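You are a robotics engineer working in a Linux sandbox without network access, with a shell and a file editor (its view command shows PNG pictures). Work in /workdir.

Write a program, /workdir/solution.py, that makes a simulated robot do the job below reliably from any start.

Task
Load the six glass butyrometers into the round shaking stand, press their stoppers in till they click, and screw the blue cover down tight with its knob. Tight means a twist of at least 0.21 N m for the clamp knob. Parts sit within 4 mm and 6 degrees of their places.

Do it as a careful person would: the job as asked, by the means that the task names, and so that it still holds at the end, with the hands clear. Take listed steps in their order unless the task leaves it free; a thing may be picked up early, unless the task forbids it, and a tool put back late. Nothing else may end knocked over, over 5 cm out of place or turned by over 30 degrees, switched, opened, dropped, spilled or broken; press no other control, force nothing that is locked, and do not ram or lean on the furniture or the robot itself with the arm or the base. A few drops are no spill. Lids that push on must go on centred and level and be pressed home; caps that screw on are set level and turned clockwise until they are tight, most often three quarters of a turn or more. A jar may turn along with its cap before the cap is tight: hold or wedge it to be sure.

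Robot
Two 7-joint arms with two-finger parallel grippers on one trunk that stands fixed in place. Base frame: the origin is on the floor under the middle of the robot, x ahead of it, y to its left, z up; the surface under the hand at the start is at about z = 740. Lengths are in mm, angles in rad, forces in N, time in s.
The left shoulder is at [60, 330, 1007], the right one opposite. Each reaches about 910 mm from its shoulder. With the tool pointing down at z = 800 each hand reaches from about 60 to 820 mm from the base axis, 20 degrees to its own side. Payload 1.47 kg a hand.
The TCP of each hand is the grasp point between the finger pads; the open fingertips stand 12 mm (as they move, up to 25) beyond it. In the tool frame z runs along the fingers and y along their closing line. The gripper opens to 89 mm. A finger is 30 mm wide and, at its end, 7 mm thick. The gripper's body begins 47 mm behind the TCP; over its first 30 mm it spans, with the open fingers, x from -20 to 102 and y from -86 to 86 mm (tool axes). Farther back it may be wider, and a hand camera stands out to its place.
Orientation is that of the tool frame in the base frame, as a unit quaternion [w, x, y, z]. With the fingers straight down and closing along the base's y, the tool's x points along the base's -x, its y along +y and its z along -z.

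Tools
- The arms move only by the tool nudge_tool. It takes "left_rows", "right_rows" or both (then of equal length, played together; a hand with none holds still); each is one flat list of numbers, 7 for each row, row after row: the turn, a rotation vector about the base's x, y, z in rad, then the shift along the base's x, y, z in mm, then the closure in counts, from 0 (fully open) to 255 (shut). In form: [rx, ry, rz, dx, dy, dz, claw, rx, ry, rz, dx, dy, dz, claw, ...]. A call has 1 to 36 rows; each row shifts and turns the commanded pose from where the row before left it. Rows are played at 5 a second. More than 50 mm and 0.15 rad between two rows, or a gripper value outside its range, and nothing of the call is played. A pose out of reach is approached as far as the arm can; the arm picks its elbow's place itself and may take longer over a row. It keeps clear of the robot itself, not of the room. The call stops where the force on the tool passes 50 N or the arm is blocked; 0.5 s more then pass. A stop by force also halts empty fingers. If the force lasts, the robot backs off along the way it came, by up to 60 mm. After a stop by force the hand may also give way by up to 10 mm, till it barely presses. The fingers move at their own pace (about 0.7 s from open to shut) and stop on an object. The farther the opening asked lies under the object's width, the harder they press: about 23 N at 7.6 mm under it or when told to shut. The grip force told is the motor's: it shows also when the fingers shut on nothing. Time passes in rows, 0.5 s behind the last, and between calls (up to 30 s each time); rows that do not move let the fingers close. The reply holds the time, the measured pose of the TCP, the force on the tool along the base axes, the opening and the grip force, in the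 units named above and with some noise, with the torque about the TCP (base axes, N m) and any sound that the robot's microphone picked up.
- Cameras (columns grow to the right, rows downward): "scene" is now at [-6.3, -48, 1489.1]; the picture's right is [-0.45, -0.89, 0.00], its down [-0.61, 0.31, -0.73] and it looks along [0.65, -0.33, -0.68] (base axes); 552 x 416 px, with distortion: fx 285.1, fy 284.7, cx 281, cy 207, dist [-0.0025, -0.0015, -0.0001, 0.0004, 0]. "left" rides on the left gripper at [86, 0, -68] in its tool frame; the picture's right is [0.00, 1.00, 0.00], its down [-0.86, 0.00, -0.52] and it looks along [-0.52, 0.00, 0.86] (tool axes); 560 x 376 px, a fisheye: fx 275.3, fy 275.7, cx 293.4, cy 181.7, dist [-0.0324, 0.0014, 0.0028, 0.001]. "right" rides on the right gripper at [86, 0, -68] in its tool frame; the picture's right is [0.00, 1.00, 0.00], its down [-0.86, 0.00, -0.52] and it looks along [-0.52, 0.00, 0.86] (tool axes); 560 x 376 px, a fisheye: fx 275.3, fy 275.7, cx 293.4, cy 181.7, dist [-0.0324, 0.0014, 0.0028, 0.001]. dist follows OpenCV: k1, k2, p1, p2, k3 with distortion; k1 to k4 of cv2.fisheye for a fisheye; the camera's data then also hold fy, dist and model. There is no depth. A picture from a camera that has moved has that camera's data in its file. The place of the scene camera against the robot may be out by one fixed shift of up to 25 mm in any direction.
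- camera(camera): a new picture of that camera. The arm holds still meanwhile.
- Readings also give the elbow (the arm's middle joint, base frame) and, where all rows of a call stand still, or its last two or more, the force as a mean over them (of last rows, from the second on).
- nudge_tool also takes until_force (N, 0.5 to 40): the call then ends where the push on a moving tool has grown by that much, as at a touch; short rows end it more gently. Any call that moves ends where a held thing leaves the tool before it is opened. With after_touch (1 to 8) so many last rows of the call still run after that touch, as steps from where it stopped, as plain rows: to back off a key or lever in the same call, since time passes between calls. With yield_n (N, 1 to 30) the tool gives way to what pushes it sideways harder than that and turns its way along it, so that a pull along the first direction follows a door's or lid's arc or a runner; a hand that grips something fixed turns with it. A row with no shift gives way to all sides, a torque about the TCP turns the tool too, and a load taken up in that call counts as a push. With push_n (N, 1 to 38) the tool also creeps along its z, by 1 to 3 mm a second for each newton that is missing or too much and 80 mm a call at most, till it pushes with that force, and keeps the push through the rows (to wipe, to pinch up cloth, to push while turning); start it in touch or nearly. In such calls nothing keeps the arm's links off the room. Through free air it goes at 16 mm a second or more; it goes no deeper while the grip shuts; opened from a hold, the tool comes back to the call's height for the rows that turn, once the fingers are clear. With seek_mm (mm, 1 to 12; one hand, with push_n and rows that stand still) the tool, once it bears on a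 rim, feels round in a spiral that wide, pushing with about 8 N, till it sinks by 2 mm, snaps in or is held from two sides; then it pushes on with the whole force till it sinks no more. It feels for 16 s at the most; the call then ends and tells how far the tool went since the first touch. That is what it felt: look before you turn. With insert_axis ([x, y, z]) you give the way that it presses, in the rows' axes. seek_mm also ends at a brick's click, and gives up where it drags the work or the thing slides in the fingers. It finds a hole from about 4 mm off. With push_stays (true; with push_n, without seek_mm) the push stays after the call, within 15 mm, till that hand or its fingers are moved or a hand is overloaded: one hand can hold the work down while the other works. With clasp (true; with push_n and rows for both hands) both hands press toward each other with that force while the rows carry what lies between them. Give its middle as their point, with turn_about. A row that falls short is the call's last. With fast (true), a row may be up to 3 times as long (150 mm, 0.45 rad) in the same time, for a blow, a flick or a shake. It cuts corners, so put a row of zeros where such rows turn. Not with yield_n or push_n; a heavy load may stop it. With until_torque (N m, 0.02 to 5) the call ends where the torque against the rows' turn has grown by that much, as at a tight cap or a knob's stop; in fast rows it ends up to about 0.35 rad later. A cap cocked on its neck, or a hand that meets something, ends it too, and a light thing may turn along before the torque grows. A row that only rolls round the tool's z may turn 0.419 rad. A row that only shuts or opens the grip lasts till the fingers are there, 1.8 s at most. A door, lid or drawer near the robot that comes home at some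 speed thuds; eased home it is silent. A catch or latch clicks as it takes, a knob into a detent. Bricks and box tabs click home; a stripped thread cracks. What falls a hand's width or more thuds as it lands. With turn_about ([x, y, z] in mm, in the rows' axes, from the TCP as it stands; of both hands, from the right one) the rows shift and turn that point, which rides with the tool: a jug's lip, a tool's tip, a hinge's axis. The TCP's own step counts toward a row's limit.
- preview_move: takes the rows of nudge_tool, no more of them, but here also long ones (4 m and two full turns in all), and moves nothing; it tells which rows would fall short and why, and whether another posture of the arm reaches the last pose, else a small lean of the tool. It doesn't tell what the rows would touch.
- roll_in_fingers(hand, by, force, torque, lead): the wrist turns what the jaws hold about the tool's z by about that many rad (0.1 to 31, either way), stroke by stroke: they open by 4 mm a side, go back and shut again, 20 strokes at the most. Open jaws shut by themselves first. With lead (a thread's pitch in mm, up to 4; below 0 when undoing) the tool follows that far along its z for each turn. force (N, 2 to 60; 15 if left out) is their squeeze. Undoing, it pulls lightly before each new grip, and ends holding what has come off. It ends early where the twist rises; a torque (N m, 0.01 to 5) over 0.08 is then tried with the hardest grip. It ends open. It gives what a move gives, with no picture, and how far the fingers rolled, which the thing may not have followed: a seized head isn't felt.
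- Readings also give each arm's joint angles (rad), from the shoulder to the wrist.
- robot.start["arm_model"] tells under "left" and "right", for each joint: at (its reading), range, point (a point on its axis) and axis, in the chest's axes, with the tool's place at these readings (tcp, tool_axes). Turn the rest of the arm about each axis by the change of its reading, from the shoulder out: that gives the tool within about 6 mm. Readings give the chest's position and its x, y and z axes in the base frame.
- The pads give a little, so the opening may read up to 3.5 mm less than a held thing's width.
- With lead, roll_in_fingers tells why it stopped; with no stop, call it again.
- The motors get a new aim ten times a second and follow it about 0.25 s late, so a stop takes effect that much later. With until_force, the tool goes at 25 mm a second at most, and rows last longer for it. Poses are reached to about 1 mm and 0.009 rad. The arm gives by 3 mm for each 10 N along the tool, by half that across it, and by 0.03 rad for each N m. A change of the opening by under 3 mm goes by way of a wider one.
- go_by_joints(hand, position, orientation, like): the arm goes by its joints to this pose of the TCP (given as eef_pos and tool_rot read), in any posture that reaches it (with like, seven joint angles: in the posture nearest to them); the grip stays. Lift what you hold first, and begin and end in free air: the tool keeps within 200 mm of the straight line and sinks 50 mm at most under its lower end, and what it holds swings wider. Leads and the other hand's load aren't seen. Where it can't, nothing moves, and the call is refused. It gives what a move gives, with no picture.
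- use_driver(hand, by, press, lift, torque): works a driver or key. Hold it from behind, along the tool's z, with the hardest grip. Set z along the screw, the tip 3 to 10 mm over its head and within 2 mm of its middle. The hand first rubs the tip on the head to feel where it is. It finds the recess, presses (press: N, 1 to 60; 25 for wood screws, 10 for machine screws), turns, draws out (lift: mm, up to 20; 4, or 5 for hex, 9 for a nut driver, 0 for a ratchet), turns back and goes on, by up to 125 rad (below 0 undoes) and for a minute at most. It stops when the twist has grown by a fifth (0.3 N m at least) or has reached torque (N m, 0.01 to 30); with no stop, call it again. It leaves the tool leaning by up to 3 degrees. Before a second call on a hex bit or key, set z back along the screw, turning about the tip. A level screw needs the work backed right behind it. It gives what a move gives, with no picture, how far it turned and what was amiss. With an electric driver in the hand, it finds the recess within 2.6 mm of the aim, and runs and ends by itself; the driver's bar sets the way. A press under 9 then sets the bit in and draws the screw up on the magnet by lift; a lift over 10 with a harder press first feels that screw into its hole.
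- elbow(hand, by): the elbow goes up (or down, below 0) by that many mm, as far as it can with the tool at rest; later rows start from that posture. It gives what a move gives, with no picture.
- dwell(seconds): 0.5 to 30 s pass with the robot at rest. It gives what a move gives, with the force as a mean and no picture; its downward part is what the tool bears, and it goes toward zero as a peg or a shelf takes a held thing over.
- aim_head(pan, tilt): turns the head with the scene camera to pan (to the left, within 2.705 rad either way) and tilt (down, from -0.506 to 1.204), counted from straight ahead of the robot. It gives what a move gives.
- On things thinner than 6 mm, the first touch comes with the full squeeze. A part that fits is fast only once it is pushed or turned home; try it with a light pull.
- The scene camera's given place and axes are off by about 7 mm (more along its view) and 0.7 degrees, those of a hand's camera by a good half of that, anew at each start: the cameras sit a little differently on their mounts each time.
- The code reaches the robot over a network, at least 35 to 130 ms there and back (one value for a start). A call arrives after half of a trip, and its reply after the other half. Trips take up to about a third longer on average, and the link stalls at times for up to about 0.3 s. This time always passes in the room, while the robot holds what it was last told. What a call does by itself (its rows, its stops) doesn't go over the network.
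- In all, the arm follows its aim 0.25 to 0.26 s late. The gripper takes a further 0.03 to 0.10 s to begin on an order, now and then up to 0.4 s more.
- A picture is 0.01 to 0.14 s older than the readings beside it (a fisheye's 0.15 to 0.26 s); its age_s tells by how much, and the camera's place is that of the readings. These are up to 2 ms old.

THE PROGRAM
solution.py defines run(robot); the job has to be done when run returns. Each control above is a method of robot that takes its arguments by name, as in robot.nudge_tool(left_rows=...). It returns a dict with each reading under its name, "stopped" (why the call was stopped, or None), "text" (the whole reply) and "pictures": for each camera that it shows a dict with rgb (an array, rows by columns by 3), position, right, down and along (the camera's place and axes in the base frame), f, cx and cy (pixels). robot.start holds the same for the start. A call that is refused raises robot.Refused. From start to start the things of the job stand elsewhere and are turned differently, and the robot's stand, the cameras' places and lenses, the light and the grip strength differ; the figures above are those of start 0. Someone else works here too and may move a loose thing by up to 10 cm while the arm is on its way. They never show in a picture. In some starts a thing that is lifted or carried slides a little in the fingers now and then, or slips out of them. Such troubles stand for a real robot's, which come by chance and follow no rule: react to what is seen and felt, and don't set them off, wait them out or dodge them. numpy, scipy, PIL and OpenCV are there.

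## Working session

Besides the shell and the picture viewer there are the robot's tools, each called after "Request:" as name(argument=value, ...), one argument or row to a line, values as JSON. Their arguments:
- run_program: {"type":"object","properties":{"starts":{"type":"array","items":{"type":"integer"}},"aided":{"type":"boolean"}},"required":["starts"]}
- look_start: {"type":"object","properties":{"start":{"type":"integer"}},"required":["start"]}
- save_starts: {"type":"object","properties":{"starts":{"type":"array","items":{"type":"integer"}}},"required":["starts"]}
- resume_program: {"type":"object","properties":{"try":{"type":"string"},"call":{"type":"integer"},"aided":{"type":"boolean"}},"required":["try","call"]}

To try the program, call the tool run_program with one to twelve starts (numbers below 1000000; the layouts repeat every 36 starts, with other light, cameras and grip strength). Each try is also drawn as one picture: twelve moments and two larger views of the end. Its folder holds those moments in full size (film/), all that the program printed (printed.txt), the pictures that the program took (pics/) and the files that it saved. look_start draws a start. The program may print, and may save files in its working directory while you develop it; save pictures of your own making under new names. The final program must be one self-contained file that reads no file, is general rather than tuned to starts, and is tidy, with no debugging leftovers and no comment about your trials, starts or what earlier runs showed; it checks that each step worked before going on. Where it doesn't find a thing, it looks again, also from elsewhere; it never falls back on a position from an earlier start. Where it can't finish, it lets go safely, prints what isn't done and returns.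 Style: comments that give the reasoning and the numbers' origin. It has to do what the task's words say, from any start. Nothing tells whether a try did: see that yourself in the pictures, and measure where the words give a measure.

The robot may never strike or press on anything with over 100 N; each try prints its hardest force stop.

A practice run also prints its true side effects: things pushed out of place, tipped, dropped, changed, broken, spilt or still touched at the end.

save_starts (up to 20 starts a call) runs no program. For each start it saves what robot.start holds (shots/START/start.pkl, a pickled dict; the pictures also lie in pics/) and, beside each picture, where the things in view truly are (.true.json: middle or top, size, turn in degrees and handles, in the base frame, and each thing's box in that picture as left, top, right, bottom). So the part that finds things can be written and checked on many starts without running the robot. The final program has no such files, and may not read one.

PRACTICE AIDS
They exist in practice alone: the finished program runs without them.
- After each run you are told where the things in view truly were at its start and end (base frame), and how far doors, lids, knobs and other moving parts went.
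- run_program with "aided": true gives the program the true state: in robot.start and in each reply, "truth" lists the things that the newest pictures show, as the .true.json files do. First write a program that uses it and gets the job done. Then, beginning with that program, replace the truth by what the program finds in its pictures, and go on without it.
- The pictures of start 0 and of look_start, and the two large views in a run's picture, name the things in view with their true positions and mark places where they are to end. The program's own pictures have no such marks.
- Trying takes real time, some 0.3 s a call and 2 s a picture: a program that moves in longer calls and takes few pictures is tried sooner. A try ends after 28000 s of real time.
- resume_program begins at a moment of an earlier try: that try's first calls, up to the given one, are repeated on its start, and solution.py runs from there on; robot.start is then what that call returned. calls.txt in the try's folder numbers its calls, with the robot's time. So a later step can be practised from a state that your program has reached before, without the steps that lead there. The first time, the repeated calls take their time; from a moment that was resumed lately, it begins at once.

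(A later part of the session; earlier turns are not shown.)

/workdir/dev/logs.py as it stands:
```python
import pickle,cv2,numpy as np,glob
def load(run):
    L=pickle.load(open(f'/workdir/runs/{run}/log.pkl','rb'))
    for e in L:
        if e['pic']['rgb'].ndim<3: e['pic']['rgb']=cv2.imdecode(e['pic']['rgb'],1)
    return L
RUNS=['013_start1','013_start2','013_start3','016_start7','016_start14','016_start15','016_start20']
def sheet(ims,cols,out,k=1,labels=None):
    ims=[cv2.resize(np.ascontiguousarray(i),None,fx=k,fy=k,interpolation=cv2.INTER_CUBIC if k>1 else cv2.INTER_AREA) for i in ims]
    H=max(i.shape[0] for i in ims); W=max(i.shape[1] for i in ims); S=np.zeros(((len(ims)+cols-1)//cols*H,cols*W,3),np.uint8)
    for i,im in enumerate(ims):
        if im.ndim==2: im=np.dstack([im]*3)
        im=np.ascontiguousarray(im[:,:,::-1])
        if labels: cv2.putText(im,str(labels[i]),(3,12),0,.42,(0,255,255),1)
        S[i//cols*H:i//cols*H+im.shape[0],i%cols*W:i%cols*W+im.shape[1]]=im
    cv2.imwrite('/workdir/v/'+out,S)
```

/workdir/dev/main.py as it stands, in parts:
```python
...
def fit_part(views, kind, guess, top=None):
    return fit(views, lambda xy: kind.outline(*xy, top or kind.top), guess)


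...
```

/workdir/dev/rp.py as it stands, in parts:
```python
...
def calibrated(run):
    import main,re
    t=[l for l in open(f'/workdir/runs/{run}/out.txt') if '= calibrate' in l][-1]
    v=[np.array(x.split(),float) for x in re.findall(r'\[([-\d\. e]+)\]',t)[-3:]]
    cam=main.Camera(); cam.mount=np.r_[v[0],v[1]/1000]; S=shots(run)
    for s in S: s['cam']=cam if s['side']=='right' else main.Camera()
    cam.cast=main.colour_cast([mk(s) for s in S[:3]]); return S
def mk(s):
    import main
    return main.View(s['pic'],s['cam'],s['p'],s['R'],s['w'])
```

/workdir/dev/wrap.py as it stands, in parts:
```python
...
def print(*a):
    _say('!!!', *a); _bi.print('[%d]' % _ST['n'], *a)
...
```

Request:
run_program(
  starts=[5,8,14,16,0,22,25,20],
  aided=true,
)

```text
start 5: the program ran to its end; ended at 765 s after 531 calls; force stops 0; side effects: none; picture: runs/027_start5/film.png
truly, at the start (base frame, mm): shaking stand middle [682.0, -418.0, 865.0], turned -157.0 degrees; butyrometer middle [502.0, -446.0, 841.0], turned -135.0 degrees; butyrometer middle [442.0, -506.0, 841.0], turned -135.0 degrees; butyrometer middle [555.0, -499.0, 841.0], turned -135.0 degrees; butyrometer middle [495.0, -559.0, 841.0], turned -135.0 degrees; butyrometer middle [608.0, -552.0, 841.0], turned -135.0 degrees; butyrometer middle [548.0, -612.0, 841.0], turned -135.0 degrees; stand cover middle [823.0, -291.0, 755.0], turned -138.0 degrees; rubber stopper middle [646.0, -172.0, 759.0], turned -135.0 degrees; rubber stopper middle [688.0, -130.0, 759.0], turned -135.0 degrees; rubber stopper middle [682.0, -209.0, 759.0], turned -135.0 degrees; rubber stopper middle [725.0, -166.0, 759.0], turned -135.0 degrees; rubber stopper middle [719.0, -246.0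, 759.0], turned -135.0 degrees; rubber stopper middle [762.0, -203.0, 759.0], turned -135.0 degrees; clamp knob middle [903.0, -175.0, 751.0], turned -163.0 degrees
truly, at the end (base frame, mm): shaking stand middle [682.0, -418.0, 865.0], turned -157.0 degrees; butyrometer middle [723.0, -449.0, 841.0], turned -56.0 degrees; butyrometer middle [633.0, -439.0, 841.0], turned -155.0 degrees; butyrometer middle [730.0, -397.0, 841.0], turned -172.0 degrees; butyrometer middle [640.0, -386.0, 841.0], turned -94.0 degrees; butyrometer middle [688.0, -367.0, 841.0], turned -154.0 degrees; butyrometer middle [676.0, -469.0, 841.0], turned -85.0 degrees; stand cover middle [823.0, -291.0, 755.0], turned -138.0 degrees; rubber stopper middle [646.0, -172.0, 759.0], turned -135.0 degrees; rubber stopper middle [688.0, -130.0, 759.0], turned -135.0 degrees; rubber stopper middle [676.0, -238.0, 753.0], turned 37.0 degrees; rubber stopper middle [725.0, -166.0, 759.0], turned -135.0 degrees; rubber stopper middle [723.0, -449.0, 937.0], turned -126.0 degrees; rubber stopper middle [762.0, -203.0, 759.0], turned -135.0 degrees; clamp knob middle [903.0, -175.0, 751.0], turned -163.0 degrees
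[47] Trouble: the butyrometer is not in the fingers
[305] Trouble: the stopper is not in the fingers
[362] Trouble: the stopper is not in the fingers
[419] Trouble: the stopper is not in the fingers
[474] Trouble: the stopper is not in the fingers
[528] Trouble: the stopper is not in the fingers
[531] Not done: 5 stopper(s) to put in, 1 cover(s) to put in, 1 knob(s) to put in, the knob to tighten.

start 8: the program ran to its end; ended at 1346 s after 986 calls; force stops 0; side effects: none; picture: runs/027_start8/film.png
truly, at the start (base frame, mm): shaking stand middle [681.0, -445.0, 865.0], turned -133.0 degrees; butyrometer middle [502.0, -446.0, 841.0], turned -135.0 degrees; butyrometer middle [442.0, -506.0, 841.0], turned -135.0 degrees; butyrometer middle [555.0, -499.0, 841.0], turned -135.0 degrees; butyrometer middle [495.0, -559.0, 841.0], turned -135.0 degrees; butyrometer middle [608.0, -552.0, 841.0], turned -135.0 degrees; butyrometer middle [548.0, -612.0, 841.0], turned -135.0 degrees; stand cover middle [866.0, -253.0, 755.0], turned -138.0 degrees; rubber stopper middle [646.0, -172.0, 759.0], turned -135.0 degrees; rubber stopper middle [688.0, -130.0, 759.0], turned -135.0 degrees; rubber stopper middle [682.0, -209.0, 759.0], turned -135.0 degrees; rubber stopper middle [725.0, -166.0, 759.0], turned -135.0 degrees; rubber stopper middle [719.0, -246.0, 759.0], turned -135.0 degrees; rubber stopper middle [762.0, -203.0, 759.0], turned -135.0 degrees; clamp knob middle [731.0, -71.0, 751.0], turned -139.0 degrees
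truly, at the end (base frame, mm): shaking stand middle [681.0, -445.0, 865.0], turned -133.0 degrees; butyrometer middle [666.0, -396.0, 841.0], turned -135.0 degrees; butyrometer middle [645.0, -483.0, 841.0], turned -125.0 degrees; butyrometer middle [731.0, -457.0, 841.0], turned -92.0 degrees; butyrometer middle [629.0, -434.0, 841.0], turned -77.0 degrees; butyrometer middle [716.0, -408.0, 841.0], turned -174.0 degrees; stand cover middle [681.0, -445.0, 960.0], turned -132.0 degrees; rubber stopper middle [666.0, -396.0, 937.0], turned -135.0 degrees; rubber stopper middle [629.0, -434.0, 937.0], turned -155.0 degrees; rubber stopper middle [716.0, -408.0, 937.0], turned -105.0 degrees; rubber stopper middle [645.0, -483.0, 937.0], turned -126.0 degrees; rubber stopper middle [731.0, -457.0, 937.0], turned 171.0 degrees; rubber stopper middle [696.0, -494.0, 937.0], turned -145.0 degrees; clamp knob middle [681.0, -445.0, 987.0], turned -104.0 degrees
[84] Trouble: the butyrometer is not in the fingers
[223] Trouble: the butyrometer is not in the fingers
[339] Trouble: the stopper is not in the fingers
[479] Trouble: the stopper is not in the fingers
[986] Done: six butyrometers loaded and stoppered, the cover on and its knob tight.

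start 14: the program ran to its end; ended at 1423 s after 950 calls; force stops 0; side effects: none; picture: runs/027_start14/film.png
truly, at the start (base frame, mm): shaking stand middle [711.0, -432.0, 865.0], turned -143.0 degrees; butyrometer middle [502.0, -445.0, 841.0], turned -135.0 degrees; butyrometer middle [442.0, -506.0, 841.0], turned -135.0 degrees; butyrometer middle [555.0, -499.0, 841.0], turned -135.0 degrees; butyrometer middle [495.0, -559.0, 841.0], turned -135.0 degrees; butyrometer middle [608.0, -552.0, 841.0], turned -135.0 degrees; butyrometer middle [548.0, -612.0, 841.0], turned -135.0 degrees; stand cover middle [861.0, -284.0, 755.0], turned -149.0 degrees; rubber stopper middle [646.0, -172.0, 759.0], turned -135.0 degrees; rubber stopper middle [688.0, -129.0, 759.0], turned -135.0 degrees; rubber stopper middle [682.0, -209.0, 759.0], turned -135.0 degrees; rubber stopper middle [725.0, -166.0, 759.0], turned -135.0 degrees; rubber stopper middle [719.0, -245.0, 759.0], turned -135.0 degrees; rubber stopper middle [762.0, -203.0, 759.0], turned -135.0 degrees; clamp knob middle [801.0, -99.0, 751.0], turned -136.0 degrees
truly, at the end (base frame, mm): shaking stand middle [711.0, -431.0, 865.0], turned -143.0 degrees; butyrometer middle [704.0, -379.0, 841.0], turned -144.0 degrees; butyrometer middle [669.0, -463.0, 841.0], turned -171.0 degrees; butyrometer middle [759.0, -451.0, 841.0], turned -134.0 degrees; butyrometer middle [662.0, -411.0, 841.0], turned -82.0 degrees; butyrometer middle [753.0, -399.0, 841.0], turned -173.0 degrees; butyrometer middle [717.0, -483.0, 841.0], turned -83.0 degrees; stand cover middle [710.0, -431.0, 960.0], turned -143.0 degrees; rubber stopper middle [669.0, -463.0, 937.0], turned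 -115.0 degrees; rubber stopper middle [663.0, -411.0, 937.0], turned -115.0 degrees; rubber stopper middle [753.0, -399.0, 937.0], turned -115.0 degrees; rubber stopper middle [704.0, -380.0, 937.0], turned -144.0 degrees; rubber stopper middle [759.0, -451.0, 937.0], turned -147.0 degrees; rubber stopper middle [717.0, -483.0, 937.0], turned 107.0 degrees; clamp knob middle [711.0, -431.0, 987.0], turned -127.0 degrees
[136] Trouble: the butyrometer is not in the fingers
[240] Trouble: stopped in row 1 (right hand): the held thing left the tool; the commanded pose is now the measured one
[560] Trouble: the stopper is not in the fingers
[950] Done: six butyrometers loaded and stoppered, the cover on and its knob tight.

start 16: the program ran to its end; ended at 967 s after 612 calls; force stops 1, the hardest at 58 N; side effects: none; picture: runs/027_start16/film.png
truly, at the start (base frame, mm): shaking stand middle [637.0, -399.0, 865.0], turned -125.0 degrees; butyrometer middle [502.0, -446.0, 841.0], turned -135.0 degrees; butyrometer middle [442.0, -506.0, 841.0], turned -135.0 degrees; butyrometer middle [555.0, -499.0, 841.0], turned -135.0 degrees; butyrometer middle [495.0, -559.0, 841.0], turned -135.0 degrees; butyrometer middle [608.0, -552.0, 841.0], turned -135.0 degrees; butyrometer middle [548.0, -612.0, 841.0], turned -135.0 degrees; stand cover middle [883.0, -298.0, 755.0], turned -152.0 degrees; rubber stopper middle [646.0, -172.0, 759.0], turned -135.0 degrees; rubber stopper middle [688.0, -130.0, 759.0], turned -135.0 degrees; rubber stopper middle [682.0, -209.0, 759.0], turned -135.0 degrees; rubber stopper middle [725.0, -166.0, 759.0], turned -135.0 degrees; rubber stopper middle [719.0, -246.0, 759.0], turned -135.0 degrees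; rubber stopper middle [762.0, -203.0, 759.0], turned -135.0 degrees; clamp knob middle [832.0, -103.0, 751.0], turned -151.0 degrees
truly, at the end (base frame, mm): shaking stand middle [638.0, -399.0, 865.0], turned -125.0 degrees; butyrometer middle [689.0, -404.0, 841.0], turned -135.0 degrees; butyrometer middle [585.0, -395.0, 841.0], turned -65.0 degrees; butyrometer middle [667.0, -357.0, 841.0], turned -86.0 degrees; butyrometer middle [660.0, -447.0, 841.0], turned 177.0 degrees; butyrometer middle [615.0, -352.0, 841.0], turned -126.0 degrees; butyrometer middle [608.0, -442.0, 841.0], turned -125.0 degrees; stand cover middle [638.0, -399.0, 960.0], turned -127.0 degrees; rubber stopper middle [668.0, -357.0, 937.0], turned 157.0 degrees; rubber stopper middle [585.0, -395.0, 937.0], turned -146.0 degrees; rubber stopper middle [660.0, -447.0, 937.0], turned 165.0 degrees; rubber stopper middle [616.0, -352.0, 937.0], turned -154.0 degrees; rubber stopper middle [689.0, -404.0, 937.0], turned -138.0 degrees; rubber stopper middle [608.0, -442.0, 937.0], turned -95.0 degrees; clamp knob middle [638.0, -399.0, 987.0], turned -96.0 degrees
[232] Trouble: the stopper is not in the fingers
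[542] Trouble: stopped in row 5 (right hand): the force on the tool passed its limit at 58 N (the readings are from after the stop); the commanded pose is now the measured one
[612] Done: six butyrometers loaded and stoppered, the cover on and its knob tight.

start 0: the program ran to its end; ended at 905 s after 615 calls; force stops 0; side effects: none; picture: runs/027_start0/film.png
truly, at the start (base frame, mm): shaking stand middle [655.0, -402.0, 865.0], turned -162.0 degrees; butyrometer middle [502.0, -446.0, 841.0], turned -135.0 degrees; butyrometer middle [442.0, -506.0, 841.0], turned -135.0 degrees; butyrometer middle [555.0, -499.0, 841.0], turned -135.0 degrees; butyrometer middle [495.0, -559.0, 841.0], turned -135.0 degrees; butyrometer middle [608.0, -552.0, 841.0], turned -135.0 degrees; butyrometer middle [548.0, -612.0, 841.0], turned -135.0 degrees; stand cover middle [850.0, -271.0, 755.0], turned -125.0 degrees; rubber stopper middle [646.0, -172.0, 759.0], turned -135.0 degrees; rubber stopper middle [688.0, -130.0, 759.0], turned -135.0 degrees; rubber stopper middle [682.0, -209.0, 759.0], turned -135.0 degrees; rubber stopper middle [725.0, -166.0, 759.0], turned -135.0 degrees; rubber stopper middle [719.0, -246.0, 759.0], turned -135.0 degrees; rubber stopper middle [762.0, -203.0, 759.0], turned -135.0 degrees; clamp knob middle [778.0, -122.0, 751.0], turned -125.0 degrees
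truly, at the end (base frame, mm): shaking stand middle [655.0, -402.0, 865.0], turned -162.0 degrees; butyrometer middle [606.0, -417.0, 841.0], turned -155.0 degrees; butyrometer middle [705.0, -386.0, 841.0], turned -115.0 degrees; butyrometer middle [617.0, -366.0, 841.0], turned -105.0 degrees; butyrometer middle [667.0, -351.0, 841.0], turned -165.0 degrees; butyrometer middle [645.0, -452.0, 841.0], turned -95.0 degrees; stand cover middle [656.0, -401.0, 960.0], turned -103.0 degrees; rubber stopper middle [645.0, -452.0, 937.0], turned 152.0 degrees; rubber stopper middle [606.0, -417.0, 937.0], turned -155.0 degrees; rubber stopper middle [693.0, -436.0, 937.0], turned -175.0 degrees; rubber stopper middle [617.0, -366.0, 937.0], turned -125.0 degrees; rubber stopper middle [705.0, -386.0, 937.0], turned -135.0 degrees; rubber stopper middle [667.0, -351.0, 937.0], turned -175.0 degrees; clamp knob middle [655.0, -402.0, 987.0], turned -127.0 degrees
[312] Trouble: the stopper is not in the fingers
[533] Trouble: the knob is not in the fingers
[549] Trouble: the knob is not where it was
[615] Done: six butyrometers loaded and stoppered, the cover on and its knob tight.

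start 22: the program ran to its end; ended at 850 s after 572 calls; force stops 0; side effects: none; picture: runs/027_start22/film.png
truly, at the start (base frame, mm): shaking stand middle [707.0, -418.0, 865.0], turned -130.0 degrees; butyrometer middle [502.0, -446.0, 841.0], turned -135.0 degrees; butyrometer middle [442.0, -506.0, 841.0], turned -135.0 degrees; butyrometer middle [555.0, -499.0, 841.0], turned -135.0 degrees; butyrometer middle [495.0, -559.0, 841.0], turned -135.0 degrees; butyrometer middle [608.0, -552.0, 841.0], turned -135.0 degrees; butyrometer middle [548.0, -612.0, 841.0], turned -135.0 degrees; stand cover middle [828.0, -280.0, 755.0], turned -133.0 degrees; rubber stopper middle [646.0, -172.0, 759.0], turned -135.0 degrees; rubber stopper middle [688.0, -130.0, 759.0], turned -135.0 degrees; rubber stopper middle [682.0, -209.0, 759.0], turned -135.0 degrees; rubber stopper middle [725.0, -166.0, 759.0], turned -135.0 degrees; rubber stopper middle [719.0, -246.0, 759.0], turned -135.0 degrees; rubber stopper middle [762.0, -203.0, 759.0], turned -135.0 degrees; clamp knob middle [855.0, -124.0, 751.0], turned -103.0 degrees
truly, at the end (base frame, mm): shaking stand middle [707.0, -418.0, 865.0], turned -130.0 degrees; butyrometer middle [690.0, -369.0, 841.0], turned -135.0 degrees; butyrometer middle [674.0, -458.0, 841.0], turned -124.0 degrees; butyrometer middle [757.0, -427.0, 841.0], turned -124.0 degrees; butyrometer middle [655.0, -409.0, 841.0], turned 175.0 degrees; butyrometer middle [741.0, -380.0, 841.0], turned -167.0 degrees; butyrometer middle [725.0, -467.0, 841.0], turned -83.0 degrees; stand cover middle [828.0, -280.0, 755.0], turned -133.0 degrees; rubber stopper middle [674.0, -458.0, 937.0], turned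 -125.0 degrees; rubber stopper middle [688.0, -123.0, 771.0], turned -139.0 degrees; rubber stopper middle [741.0, -380.0, 937.0], turned -106.0 degrees; rubber stopper middle [690.0, -369.0, 937.0], turned -145.0 degrees; rubber stopper middle [758.0, -428.0, 937.0], turned -135.0 degrees; rubber stopper middle [725.0, -467.0, 937.0], turned -146.0 degrees; clamp knob middle [855.0, -124.0, 751.0], turned -103.0 degrees
[305] Trouble: the stopper is not in the fingers
[369] Trouble: the hand has no room at the fallen stopper
[433] Trouble: the hand has no room at the fallen stopper
[505] Trouble: the stopper is not in the fingers
[569] Trouble: the hand has no room at the fallen stopper
[572] Not done: 1 stopper(s) to put in, 1 cover(s) to put in, 1 knob(s) to put in, the knob to tighten.

start 25: the program ran to its end; ended at 1053 s after 740 calls; force stops 0; side effects: none; picture: runs/027_start25/film.png
truly, at the start (base frame, mm): shaking stand middle [713.0, -417.0, 865.0], turned -127.0 degrees; butyrometer middle [502.0, -446.0, 841.0], turned -135.0 degrees; butyrometer middle [442.0, -506.0, 841.0], turned -135.0 degrees; butyrometer middle [555.0, -499.0, 841.0], turned -135.0 degrees; butyrometer middle [495.0, -559.0, 841.0], turned -135.0 degrees; butyrometer middle [608.0, -552.0, 841.0], turned -135.0 degrees; butyrometer middle [548.0, -612.0, 841.0], turned -135.0 degrees; stand cover middle [842.0, -275.0, 755.0], turned -135.0 degrees; rubber stopper middle [646.0, -172.0, 759.0], turned -135.0 degrees; rubber stopper middle [688.0, -130.0, 759.0], turned -135.0 degrees; rubber stopper middle [682.0, -209.0, 759.0], turned -135.0 degrees; rubber stopper middle [725.0, -166.0, 759.0], turned -135.0 degrees; rubber stopper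 middle [762.0, -203.0, 759.0], turned -135.0 degrees; clamp knob middle [849.0, -100.0, 751.0], turned -162.0 degrees
truly, at the end (base frame, mm): shaking stand middle [713.0, -417.0, 865.0], turned -127.0 degrees; butyrometer middle [692.0, -369.0, 841.0], turned -125.0 degrees; butyrometer middle [682.0, -458.0, 841.0], turned -125.0 degrees; butyrometer middle [764.0, -423.0, 841.0], turned -123.0 degrees; butyrometer middle [661.0, -411.0, 841.0], turned -65.0 degrees; butyrometer middle [744.0, -375.0, 841.0], turned -165.0 degrees; stand cover middle [712.0, -416.0, 960.0], turned -127.0 degrees; rubber stopper middle [692.0, -369.0, 937.0], turned -146.0 degrees; rubber stopper middle [662.0, -411.0, 937.0], turned -145.0 degrees; rubber stopper middle [733.0, -464.0, 937.0], turned -18.0 degrees; rubber stopper middle [682.0, -458.0, 937.0], turned -96.0 degrees; rubber stopper middle [764.0, -423.0, 937.0], turned -135.0 degrees; rubber stopper middle [744.0, -375.0, 937.0], turned -106.0 degrees; clamp knob middle [523.0, -318.0, 756.0], turned -39.0 degrees
[227] Trouble: the stopper is not in the fingers
[543] Trouble: the knob is not in the fingers
[591] Trouble: the hand has no room at the fallen knob
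[640] Trouble: the hand has no room at the fallen knob
[687] Trouble: the hand has no room at the fallen knob
[736] Trouble: the hand has no room at the fallen knob
[740] Not done: 1 knob(s) to put in, the knob to tighten.

start 20: the program ran to its end; ended at 1000 s after 657 calls; force stops 0; side effects: none; picture: runs/027_start20/film.png
truly, at the start (base frame, mm): shaking stand middle [718.0, -400.0, 865.0], turned -136.0 degrees; butyrometer middle [502.0, -446.0, 841.0], turned -135.0 degrees; butyrometer middle [442.0, -506.0, 841.0], turned -135.0 degrees; butyrometer middle [555.0, -499.0, 841.0], turned -135.0 degrees; butyrometer middle [495.0, -559.0, 841.0], turned -135.0 degrees; butyrometer middle [608.0, -552.0, 841.0], turned -135.0 degrees; butyrometer middle [548.0, -612.0, 841.0], turned -135.0 degrees; stand cover middle [864.0, -245.0, 755.0], turned -135.0 degrees; rubber stopper middle [646.0, -172.0, 759.0], turned -135.0 degrees; rubber stopper middle [688.0, -130.0, 759.0], turned -135.0 degrees; rubber stopper middle [682.0, -209.0, 759.0], turned -135.0 degrees; rubber stopper middle [725.0, -166.0, 759.0], turned -135.0 degrees; rubber stopper middle [719.0, -246.0, 759.0], turned -135.0 degrees; rubber stopper middle [762.0, -203.0, 759.0], turned -135.0 degrees; clamp knob middle [780.0, -102.0, 751.0], turned -112.0 degrees
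truly, at the end (base frame, mm): shaking stand middle [719.0, -399.0, 865.0], turned -136.0 degrees; butyrometer middle [707.0, -349.0, 841.0], turned -135.0 degrees; butyrometer middle [681.0, -436.0, 841.0], turned -135.0 degrees; butyrometer middle [768.0, -414.0, 841.0], turned -133.0 degrees; butyrometer middle [670.0, -384.0, 841.0], turned -75.0 degrees; butyrometer middle [756.0, -364.0, 841.0], turned -171.0 degrees; butyrometer middle [731.0, -449.0, 841.0], turned -81.0 degrees; stand cover middle [719.0, -399.0, 960.0], turned -137.0 degrees; rubber stopper middle [681.0, -436.0, 937.0], turned -120.0 degrees; rubber stopper middle [670.0, -384.0, 937.0], turned -156.0 degrees; rubber stopper middle [756.0, -364.0, 937.0], turned -106.0 degrees; rubber stopper middle [707.0, -349.0, 937.0], turned -156.0 degrees; rubber stopper middle [768.0, -414.0, 937.0], turned -127.0 degrees; rubber stopper middle [731.0, -449.0, 937.0], turned -155.0 degrees; clamp knob middle [719.0, -399.0, 987.0], turned -112.0 degrees
[44] Trouble: stopped in row 5 (right hand): the held thing left the tool; the commanded pose is now the measured one
[244] Trouble: the stopper is not in the fingers
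[524] Trouble: the cover is not in the fingers
[581] Trouble: the knob is not where it was
[657] Done: six butyrometers loaded and stoppered, the cover on and its knob tight.
```

```bash
cd /workdir && cat > dev/rec.sh <<'E'
# recovery parts of a trace
f=runs/$1/out.txt
awk '/INJECT|!!!/ {print; next} /^\[[0-9 ]+\]  (right_tube|stand_up|crank_knob)/ {on=1; print; next} /^\[[0-9 ]+\]  [a-z]/ {on=0} on {print}' $f | grep -v -E "close_views|= carry|   carry|   lower [0-9]|= plan_turn None|  plan_turn" | sed -e 's/  */ /g' -e 's/nudge_tool //' | cut -c1-${2:-230}
E
sh dev/rec.sh 027_start5 | head -48
```

```text
[42 65] INJECT butyrometer f_lean
[47 71] !!! Trouble: the butyrometer is not in the fingers
[77 105] right_tube
[94 140] fit_leaning_tube [ 579.6 -499.1 931.8] [0.35, -0.02, 0.94] TRUE ([548.0, -499.0, 842.0], [747.0, 937.0], 19)
[98 147] grip butyrometer 18 [ 579.6 -499.1 931.8] [ 584.4 -500. 938.3] R(az-10,t0)
[105 155] set_down [ 554.4 -498. 936. ] R(az-10,t20)
[105 155] lower_tube [ 554.4 -498. ]
[109 162] = lower False top [ 554.4 -497.1 973.7] w 17.2
[111 166] = lower False top [ 554.9 -498.7 944. ] w 17.2
[112 168] > {'until_force': 4} | row 11: touch | [] F [-0.3, -1.1, 0.8] z [556.9, -498.6, 944.2] 
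[112 168] = lower True top [ 554.5 -498.5 936.1] w 17.2
[112 168] = lower_tube 0.1
[302 416] INJECT stopper f_drop
[305 420] !!! Trouble: the stopper is not in the fingers
[336 460] stand_up stopper
[353 484] fit_fallen [ 668.9 -231.7 741.3] [-0.0, -0.0, -1.0] TRUE ([670.0, -232.0, 753.0], [740.0, 766.0], 180)
[353 484] = plan_turn (10.8, [ 673.4 -223.4 787.8], Hold(0.76 [ 669. -232.] ax[-0.0, -0.0, -1.0] R(az60,t30)), Hold(1.33 [ 584. -218.] ax[0.87, -0.5, 0.0] R(az-35,t60)))
[358 500] grip stopper 10.8 [ 668.9 -231.7 741.3] [ 673.4 -223.4 787.8] R(az60,t30)
[362 504] !!! Trouble: the stopper is not in the fingers
[393 545] stand_up stopper
[410 569] fit_fallen [ 670.6 -233.4 741.1] [-0.0, -0.0, -1.0] TRUE ([672.0, -234.0, 753.0], [740.0, 766.0], 180)
[410 569] = plan_turn (10.8, [ 675.1 -225.2 787.8], Hold(0.72 [ 671. -233.] ax[-0.0, -0.0, -1.0] R(az60,t30)), Hold(1.33 [ 584. -218.] ax[0.87, -0.5, 0.0] R(az-35,t60)))
[414 585] grip stopper 10.8 [ 670.6 -233.4 741.1] [ 675.1 -225.2 787.8] R(az60,t30)
[419 590] !!! Trouble: the stopper is not in the fingers
[448 629] stand_up stopper
[465 654] fit_fallen [ 672.3 -235.1 740.5] [-0.0, -0.0, -1.0] TRUE ([673.0, -235.0, 753.0], [740.0, 766.0], 180)
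[465 654] = plan_turn (10.8, [ 676.3 -227.5 787.8], Hold(0.68 [ 672. -235.] ax[-0.0, -0.0, -1.0] R(az60,t30)), Hold(1.33 [ 584. -218.] ax[0.87, -0.5, 0.0] R(az-35,t60)))
[469 670] grip stopper 10.8 [ 672.3 -235.1 740.5] [ 676.3 -227.5 787.8] R(az60,t30)
[474 675] !!! Trouble: the stopper is not in the fingers
[504 716] stand_up stopper
[521 741] fit_fallen [ 672.5 -235.4 740.6] [-0.0, -0.0, -1.0] TRUE None
[521 741] = plan_turn (10.8, [ 676.5 -227.9 787.8], Hold(0.68 [ 672. -235.] ax[-0.0, -0.0, -1.0] R(az60,t30)), Hold(1.33 [ 584. -218.] ax[0.87, -0.5, 0.0] R(az-35,t60)))
[525 756] grip stopper 10.8 [ 672.5 -235.4 740.6] [ 676.5 -227.9 787.8] R(az60,t30)
[528 760] !!! Trouble: the stopper is not in the fingers
[531 765] !!! Not done: 5 stopper(s) to put in, 1 cover(s) to put in, 1 knob(s) to put in, the knob to tighten.
```

```bash
cd /workdir && for r in 22 25 16; do echo "== $r"; sh dev/rec.sh 027_start$r 200 | grep -v "= lower" | head -22; done
```

```text
== 22
[302 401] INJECT stopper f_drop
[305 406] !!! Trouble: the stopper is not in the fingers
[334 444] stand_up stopper
[351 469] fit_fallen None
[351 469] stand_up stopper
[369 503] fit_fallen [922.3 -44.3 821.8] [0.63, 0.55, 0.55] TRUE ([688.0, -123.0, 771.0], [758.0, 784.0], 0)
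[369 503] !!! Trouble: the hand has no room at the fallen stopper
[398 551] stand_up stopper
[415 577] fit_fallen None
[415 577] stand_up stopper
[433 610] fit_fallen [949. -15.5 775.1] [0.09, 0.9, -0.42] TRUE ([688.0, -123.0, 771.0], [758.0, 784.0], 0)
[433 610] !!! Trouble: the hand has no room at the fallen stopper
[462 658] stand_up stopper
[479 684] fit_fallen None
[479 684] stand_up stopper
[497 716] fit_fallen [885.2 -67.3 840.9] [-0.27, -0.02, 0.96] TRUE ([688.0, -123.0, 771.0], [758.0, 784.0], 0)
[497 716] = plan_turn (20, [881.3 -68.7 850.8], Hold(1.30 [887. -67.] ax[-0.27, -0.02, 0.96] R(az15,t55)), Hold(1.38 [ 726. -166.] ax[0.0, 0.0, 1.0] R(az-65,t40)))
[501 732] grip stopper 20 [885.2 -67.3 840.9] [881.3 -68.7 850.8] R(az15,t55)
[505 737] !!! Trouble: the stopper is not in the fingers
[534 779] stand_up stopper
[551 805] fit_fallen None
[551 805] stand_up stopper
== 25
[224 314] INJECT stopper f_drop
[227 320] !!! Trouble: the stopper is not in the fingers
[256 359] stand_up stopper
[273 384] fit_fallen [ 647.6 -232.7 741.9] [-0.0, 0.0, -1.0] TRUE ([648.0, -232.0, 753.0], [740.0, 766.0], 180)
[273 384] = plan_turn (20, [ 632.5 -241.1 766.5], Hold(0.74 [ 648. -233.] ax[-0.0, 0.0, -1.0] R(az30,t60)), Hold(0.99 [ 584. -298.] ax[0.0, 1.0, 0.0] R(az-95,t30)))
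[277 400] grip stopper 20 [ 647.6 -232.7 741.9] [ 632.5 -241.1 766.5] R(az30,t60)
[282 405] set_down [ 584. -298. 749.5] R(az-95,t30)
[289 419] > {'until_force': 3} | row 11: touch | [] F [-0.2, 0.4, -0.3] z [583.8, -323.5, 769.4] 
[309 445] fit_fallen [ 586. -298.5 750.1] [0.08, 1.0, -0.0] TRUE ([585.0, -310.0, 750.0], [738.0, 762.0], 90)
[309 445] = plan_turn (20, [ 585.7 -287.2 767.3], Hold(1.28 [ 585. -305.] ax[0.08, 1.0, -0.0] R(az-90,t60)), Hold(1.18 [ 683. -208.] ax[0.0, 0.0, 1.0] R(az-110,t30)))
[313 463] grip stopper 20 [ 586. -298.5 750.1] [ 585.7 -287.2 767.3] R(az-90,t60)
[318 468] set_down [ 682.6 -208.2 772. ] R(az-110,t30)
[326 483] > {'until_force': 3} | row 11: touch | [] F [1.2, -0.1, 0.5] z [676.6, -225.4, 787.3] 
[346 510] fit_fallen [ 682.5 -209.5 771.3] [-0.0, -0.0, 1.0] TRUE ([683.0, -209.0, 759.0], [746.0, 772.0], 0)
[511 726] INJECT knob f_lay
[543 770] !!! Trouble: the knob is not in the fingers
[573 805] stand_up knob
[591 830] fit_fallen [937.5 -47.9 787.1] [-0.28, -0.86, 0.42] TRUE ([523.0, -318.0, 756.0], [737.0, 775.0], 90)
[591 830] !!! Trouble: the hand has no room at the fallen knob
[623 877] stand_up knob
[640 900] fit_fallen [928. -38.4 788.9] [-0.9, 0.1, 0.42] TRUE ([523.0, -318.0, 756.0], [737.0, 775.0], 90)
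[640 900] !!! Trouble: the hand has no room at the fallen knob
== 16
[226 300] INJECT stopper f_table
[232 310] !!! Trouble: the stopper is not in the fingers
[261 348] stand_up stopper
[278 371] fit_fallen [ 520.7 -314.2 764.3] [0.0, 0.0, 1.0] TRUE ([521.0, -314.0, 753.0], [740.0, 766.0], 0)
[278 371] = plan_turn (20, [ 521.3 -315.4 787.2], Hold(1.43 [ 521. -314.] ax[0.0, 0.0, 1.0] R(az-95,t20)), Hold(1.43 [ 719. -246.] ax[0.0, 0.0, 1.0] R(az-85,t20)))
[282 388] grip stopper 20 [ 520.7 -314.2 764.3] [ 521.3 -315.4 787.2] R(az-95,t20)
[286 392] set_down [ 718.9 -245.7 772. ] R(az-85,t20)
[294 403] > {'until_force': 3} | row 8: touch | [] F [2.1, -0.1, -0.4] z [718.6, -245.5, 802.6] 
[295 406] > {'push_n': 6, 'seek_mm': 3, 'insert_axis': [0, 0, -1]} | row 2: it sank and bears again, or is held from two sides | [] F [0.2, 0.8, 0.8] z [719.7, -245.7, 793.1] ["right joints allow a tu
[315 431] fit_fallen [ 718.9 -246. 771.2] [0.0, 0.0, 1.0] TRUE ([719.0, -246.0, 759.0], [746.0, 772.0], 0)
[510 685] INJECT knob f_lay
[542 725] !!! Trouble: stopped in row 5 (right hand): the force on the tool passed its limit at 58 N (the readings are from after the stop); the commanded pose is now the measured one
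[612 966] !!! Done: six butyrometers loaded and stoppered, the cover on and its knob tight.
```

```bash
cd /workdir && for r in 8 14 0 20; do echo "== $r"; sh dev/rec.sh 027_start$r 190 | grep -v -E "= lower|lower_tube|set_down" | head -24; done
```

```text
== 8
[79 102] INJECT butyrometer f_lean
[84 108] !!! Trouble: the butyrometer is not in the fingers
[115 146] right_tube
[133 180] fit_leaning_tube [ 532.9 -472.4 929.8] [-0.3, 0.34, 0.89] TRUE ([561.0, -506.0, 845.0], [753.0, 937.0], 27)
[137 187] grip butyrometer 18 [ 532.9 -472.4 929.8] [ 534.5 -474.9 938.4] R(az-45,t37)
[153 211] > {'until_force': 4} | row 13: touch | [] F [0.2, -0.5, -0.1] z [559.0, -502.5, 942.0] 
[223 296] !!! Trouble: the butyrometer is not in the fingers
[336 428] INJECT stopper f_drop
[339 432] !!! Trouble: the stopper is not in the fingers
[372 476] stand_up stopper
[389 501] fit_fallen [ 731.7 -214.2 741.8] [0.0, 0.0, -1.0] TRUE ([732.0, -215.0, 753.0], [740.0, 766.0], 180)
[389 501] = plan_turn (10.8, [ 731.8 -214.6 783.8], Hold(1.14 [ 732. -214.] ax[0.0, 0.0, -1.0] R(az25,t0)), Hold(1.48 [ 616. -234.] ax[-0.0, -0.0, -1.0] R(az-110,t0)))
[394 517] grip stopper 10.8 [ 731.7 -214.2 741.8] [ 731.8 -214.6 783.8] R(az25,t0)
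[407 535] > {'until_force': 3} | row 11: touch | [] F [0.6, 0.2, -0.5] z [616.6, -233.7, 785.9] 
[427 558] fit_fallen [ 616.4 -231.9 741.3] [-0.0, 0.0, -1.0] TRUE None
[427 558] = plan_turn (20, [ 611.7 -243.8 769.8], Hold(1.35 [ 616. -232.] ax[-0.0, 0.0, -1.0] R(az-110,t30)), Hold(1.33 [ 616. -266.] ax[0.87, -0.5, 0.0] R(az-30,t60)))
[431 577] grip stopper 20 [ 616.4 -231.9 741.3] [ 611.7 -243.8 769.8] R(az-110,t30)
[449 600] > {'until_force': 3} | row 12: touch | [] F [-0.2, -0.3, 0.3] z [590.9, -252.1, 765.6] 
[469 627] fit_fallen [ 616. -265.7 750.2] [0.86, -0.51, 0.0] TRUE ([605.0, -260.0, 750.0], [738.0, 762.0], 90)
[469 627] = plan_turn (20, [ 622.1 -269.5 770. ], Hold(0.91 [ 610. -262.] ax[0.86, -0.51, 0.0] R(az-30,t30)), Hold(1.02 [ 719. -244.] ax[0.0, 0.0, 1.0] R(az-20,t60)))
[474 646] grip stopper 20 [ 616. -265.7 750.2] [ 622.1 -269.5 770. ] R(az-30,t30)
[479 651] !!! Trouble: the stopper is not in the fingers
[512 691] stand_up stopper
[530 716] fit_fallen [ 671.6 -276.2 750.2] [0.72, -0.69, -0.0] TRUE ([663.0, -268.0, 750.0], [736.0, 764.0], 90)
== 14
[131 177] INJECT butyrometer f_lean
[136 183] !!! Trouble: the butyrometer is not in the fingers
[166 224] right_tube
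[184 262] fit_leaning_tube [ 494.7 -559.9 936.1] [-0.01, -0.01, 1.0] TRUE ([495.0, -559.0, 841.0], [746.0, 936.0], 0)
[188 271] grip butyrometer 18 [ 494.7 -559.9 936.1] [ 493.7 -566.4 942.4] R(az-110,t10)
[207 295] > {'until_force': 4} | row 6: touch | [] F [-0.9, 0.0, -1.1] z [494.4, -565.5, 945.9] 
[209 297] right_tube
[228 315] fit_leaning_tube [ 441.4 -506.5 936. ] [-0.01, -0.0, 1.0] TRUE ([442.0, -506.0, 841.0], [746.0, 936.0], 0)
[233 325] grip butyrometer 18 [ 441.4 -506.5 936. ] [ 440.4 -513.1 942.3] R(az-110,t10)
[240 333] > {} | row 1: the held thing left the tool | [] F [-0.5, -0.4, 0.2] z [440.7, -512.5, 1003.0] 
[240 333] !!! Trouble: stopped in row 1 (right hand): the held thing left the tool; the commanded pose is now the measured one
[274 374] right_tube
[293 414] fit_leaning_tube [ 493.7 -560.7 935.8] [-0.02, -0.02, 1.0] TRUE ([494.0, -559.0, 841.0], [746.0, 936.0], 0)
[297 423] grip butyrometer 18 [ 493.7 -560.7 935.8] [ 492.7 -567.4 942. ] R(az-110,t9)
[315 448] > {'until_force': 4} | row 12: touch | [] F [-0.8, -0.5, 0.8] z [494.0, -565.8, 942.1] 
[317 450] right_tube
[337 469] fit_leaning_tube [ 442.1 -507. 936. ] [-0.0, -0.01, 1.0] TRUE ([442.0, -506.0, 841.0], [746.0, 936.0], 0)
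[341 478] grip butyrometer 18 [ 442.1 -507. 936. ] [ 442.2 -513.6 942.3] R(az-100,t10)
[358 502] > {'until_force': 4} | row 12: touch | [] F [-0.9, 0.4, 0.2] z [442.0, -512.6, 941.5] 
[360 504] right_tube
[379 522] fit_leaning_tube [ 560.1 -644.2 929.8] [0.16, -0.43, 0.89] TRUE ([545.0, -603.0, 845.0], [752.0, 937.0], 27)
[383 530] grip butyrometer 18 [ 560.1 -644.2 929.8] [ 562.6 -647.7 937.2] R(az-70,t3)
[405 558] > {'until_force': 4} | row 10: touch | [] F [-0.4, -0.8, -0.2] z [549.1, -611.7, 944.9] 
[557 746] INJECT stopper f_drop
== 0
[306 370] INJECT stopper f_table
[312 381] !!! Trouble: the stopper is not in the fingers
[344 418] stand_up stopper
[361 440] fit_fallen [ 512.6 -315.5 750.5] [-1.0, 0.03, 0.0] TRUE ([526.0, -315.0, 750.0], [736.0, 764.0], 90)
[361 440] = plan_turn (20, [ 500.9 -313.6 766.8], Hold(1.33 [ 519. -316.] ax[-1.0, 0.03, 0.0] R(az-5,t60)), Hold(1.36 [ 645. -172.] ax[0.0, 0.0, 1.0] R(az-110,t30)))
[365 455] grip stopper 20 [ 512.6 -315.5 750.5] [ 500.9 -313.6 766.8] R(az-5,t60)
[378 473] > {'until_force': 3} | row 8: touch | [] F [-0.7, -0.7, -0.6] z [640.6, -187.0, 794.3] 
[379 476] > {'push_n': 6, 'seek_mm': 3, 'insert_axis': [0, 0, -1]} | row 2: it sank and bears again, or is held from two sides | [] F [-1.4, 0.2, 1.9] z [639.4, -186.5, 787.3] ["right joints
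[399 500] fit_fallen [ 644.1 -172. 770.8] [0.0, -0.0, 1.0] TRUE ([645.0, -172.0, 759.0], [746.0, 772.0], 0)
[530 658] INJECT knob f_drop
[533 663] !!! Trouble: the knob is not in the fingers
[549 681] !!! Trouble: the knob is not where it was
[615 905] !!! Done: six butyrometers loaded and stoppered, the cover on and its knob tight.
== 20
[44 70] !!! Trouble: stopped in row 5 (right hand): the held thing left the tool; the commanded pose is now the measured one
[241 324] INJECT stopper f_drop
[244 329] !!! Trouble: the stopper is not in the fingers
[279 373] stand_up stopper
[297 400] fit_fallen [ 710. -236.7 782.4] [0.0, -0.0, 1.0] TRUE ([710.0, -236.0, 771.0], [758.0, 784.0], 0)
[297 400] = plan_turn (20, [ 710.7 -235.9 788.9], Hold(1.46 [ 710. -237.] ax[0.0, -0.0, 1.0] R(az-40,t0)), Hold(1.45 [ 719. -246.] ax[0.0, 0.0, 1.0] R(az-25,t0)))
[301 416] grip stopper 20 [ 710. -236.7 782.4] [ 710.7 -235.9 788.9] R(az-40,t0)
[317 435] > {'until_force': 3} | row 11: touch | [] F [0.2, 0.0, 0.2] z [719.3, -245.7, 783.0] 
[337 461] fit_fallen [ 718.5 -245.5 770.8] [0.0, 0.0, 1.0] TRUE ([719.0, -245.0, 759.0], [746.0, 772.0], 0)
[521 680] INJECT cover f_drop
[524 685] !!! Trouble: the cover is not in the fingers
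[581 760] !!! Trouble: the knob is not where it was
[657 1000] !!! Done: six butyrometers loaded and stoppered, the cover on and its knob tight.
```

```bash
cd /workdir && grep -A14 "INJECT knob" runs/027_start16/out.txt | grep -v " fit " | cut -c1-150 | tail -3; grep -B6 "58 N" runs/027_start16/out.txt | cut -c1-170 | head -8; echo; awk '/^\[(13[6-9]|1[4-6][0-9]) /' runs/027_start14/out.txt | grep "= find_parts" | cut -c1-130; grep -m1 "= find_parts" runs/027_start14/out.txt | cut -c1-170;  echo; grep -E "close_views \[" runs/027_start22/out.txt runs/027_start25/out.txt | grep -v "=" | cut -c1-100 | head -14
```

```text
[539 718]   carry [ 568. -282.] 772.0 R(az-20,t30)
[542 725]       > nudge_tool {} | row 5: the force on the tool passed its limit at 58 N (the readings are from after the stop) | [] F [-2.9, 0.7, 5.0]
[542 725]  !!! Trouble: stopped in row 5 (right hand): the force on the tool passed its limit at 58 N (the readings are from after the stop); the comm
[524 702]   pick knob [ 831.1 -102.9] R(az-20,t60)
[530 709]      fit Fit([ 830.7 -102.1] 0.90 52)
[530 709]      fit Fit([ 830.7 -102.1] 0.90 52)
[530 709]    grip knob 32 [ 830.7 -102.1  763. ] [821.7 -98.1 772. ] R(az-20,t60)
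[539 718]    = pick None top [ 831.1 -101.8  788.2] w 31.4
[539 718]   carry [ 568. -282.] 772.0 R(az-20,t30)
[542 725]       > nudge_tool {} | row 5: the force on the tool passed its limit at 58 N (the readings are from after the stop) | [] F [-2.9, 0.7, 5.0] z [582.2, -284.4, 9
[542 725]  !!! Trouble: stopped in row 5 (right hand): the force on the tool passed its limit at 58 N (the readings are from after the stop); the commanded pose is now th

[148 197]    = find_parts {'butyrometer': [[495.0, -559.0], [442.0, -506.0]], 'stopper': [[725.0, -167.0], [646.0, -173.0], [719.0
[157 208]    = find_parts {'butyrometer': [[442.0, -507.0]], 'stopper': [[762.0, -204.0], [725.0, -167.0], [688.0, -130.0], [719.0
[166 224]    = find_parts {'butyrometer': [], 'stopper': [[725.0, -167.0], [762.0, -204.0], [688.0, -130.0], [719.0, -246.0], [646
[34 49]     = find_parts {'butyrometer': [[495.0, -560.0], [442.0, -507.0], [548.0, -613.0], [502.0, -447.0], [555.0, -500.0], [608.0, -552.0]], 'stopper': [[761.0, -204.

runs/027_start22/out.txt:[334 444]   close_views [ 692. -116.] 780.0
runs/027_start22/out.txt:[351 469]   close_views [1006.    8.] 780.0
runs/027_start22/out.txt:[398 551]   close_views [ 692. -116.] 780.0
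runs/027_start22/out.txt:[415 577]   close_views [1008.   10.] 780.0
runs/027_start22/out.txt:[462 658]   close_views [ 692. -116.] 780.0
runs/027_start22/out.txt:[479 684]   close_views [1006.    8.] 780.0
runs/027_start22/out.txt:[534 779]   close_views [ 692. -116.] 780.0
runs/027_start22/out.txt:[551 805]   close_views [1008.   12.] 780.0
runs/027_start25/out.txt:[256 359]   close_views [ 648. -232.] 780.0
runs/027_start25/out.txt:[291 421]   close_views [ 584. -306.] 780.0
runs/027_start25/out.txt:[328 485]   close_views [ 682.6 -208.2] 780.0
runs/027_start25/out.txt:[573 805]   close_views [996.  -2.] 780.0
runs/027_start25/out.txt:[623 877]   close_views [996.  -2.] 780.0
runs/027_start25/out.txt:[669 944]   close_views [996.  -2.] 780.0
```

```bash
cd /workdir && cat dev/rp.py; cat dev/u3.py | head -30
```

```text
# helpers to read the wrapper's logs
import pickle,cv2,numpy as np,sys,glob
sys.path.insert(0,'/workdir/dev')
from logs import sheet
from scipy.spatial.transform import Rotation
np.set_printoptions(suppress=True,linewidth=220,precision=2)
def rawlog(run):
    L=pickle.load(open(f'/workdir/runs/{run}/log.pkl','rb'))
    for n,kw,r,tag in L:
        for p in r['pictures'].values(): p['rgb']=cv2.imdecode(p['rgb'],1)
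    return L
def shots(run):
    L=rawlog(run); out=[]; last=None
    for i,(n,kw,r,tag) in enumerate(L):
        if n=='camera':
            s=kw['camera']; w,x,y,z=last[s+'_tool_rot']; w2,x2,y2,z2=last['right_tool_rot']
            out.append(dict(i=i,tag=tag,side=s,pic=r['pictures'][s],p=np.array(last[s+'_eef_pos']),R=Rotation.from_quat([x,y,z,w]).as_matrix(),w=last[s+'_grip_width'],truth=r.get('truth'),rp=np.array(last['right_eef_pos']),rR=Rotation.from_quat([x2,y2,z2,w2]).as_matrix()))
        else: last=r
    return out
class Replay:
    class Refused(Exception): pass
    def __init__(s,L): s.L=L; s.i=0; s.start=L[0][2]
    def __getattr__(s,n):
        def call(**kw):
            s.i+=1
            assert s.L[s.i][0]==n,(s.i,n,s.L[s.i][0]); return s.L[s.i][2]
        return call
def calibrated(run):
    import main,re
    t=[l for l in open(f'/workdir/runs/{run}/out.txt') if '= calibrate' in l][-1]
    v=[np.array(x.split(),float) for x in re.findall(r'\[([-\d\. e]+)\]',t)[-3:]]
    cam=main.Camera(); cam.mount=np.r_[v[0],v[1]/1000]; S=shots(run)
    for s in S: s['cam']=cam if s['side']=='right' else main.Camera()
    cam.cast=main.colour_cast([mk(s) for s in S[:3]]); return S
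def mk(s):
    import main
    return main.View(s['pic'],s['cam'],s['p'],s['R'],s['w'])
from rp import *; import main, time
for run in ('020_start10','020_start23'):
    L=rawlog(run); r=Replay(L); J=main.Job(r); t=time.time()
    try: J.survey()
    except AssertionError as e: print('diverged',e)
    print(run,J.calibrated,J.hand.camera.mount,J.stand,{k.name:len(v) for k,v in J.loose.items()},time.time()-t)
```

```bash
cd /workdir/dev && cat > u4.py <<'E'
from rp import *; import main as M
S=calibrated('027_start14'); V=[s for s in S if 136<s['i']<=166]; print([s['i'] for s in V]); V=[mk(s) for s in V]
for xy in ([495,-559],[442,-506],[548,-612]):
    print(xy,[ '%.2f/%d'%M.fit_part([v],M.TUBE,xy)[1:] for v in V],'rounds',['%.2f'%M.fit_part(V[k:k+3],M.TUBE,xy).support for k in (0,3,6)])
S=calibrated('027_start22'); A=[s for s in S if 334<s['i']<=369]
sheet([s['pic']['rgb'] for s in A],3,'a.png',0.9,[str(s['i']) for s in A])
E
python u4.py
```

```text
[141, 145, 148, 151, 154, 157, 160, 163, 166]
[495, -559] ['0.79/38', '0.95/40', '0.95/40', '0.00/0', '0.00/9', '0.87/30', '0.68/38', '0.89/37', '0.00/0'] rounds ['0.89', '0.90', '0.79']
[442, -506] ['0.84/38', '0.89/38', '0.97/40', '0.00/0', '0.00/0', '0.91/35', '0.82/38', '0.00/4', '0.95/38'] rounds ['0.86', '0.91', '0.89']
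[548, -612] ['0.47/38', '0.38/40', '0.28/39', '0.45/17', '0.45/38', '0.37/38', '0.34/32', '0.42/40', '0.00/0'] rounds ['0.40', '0.41', '0.37']
```

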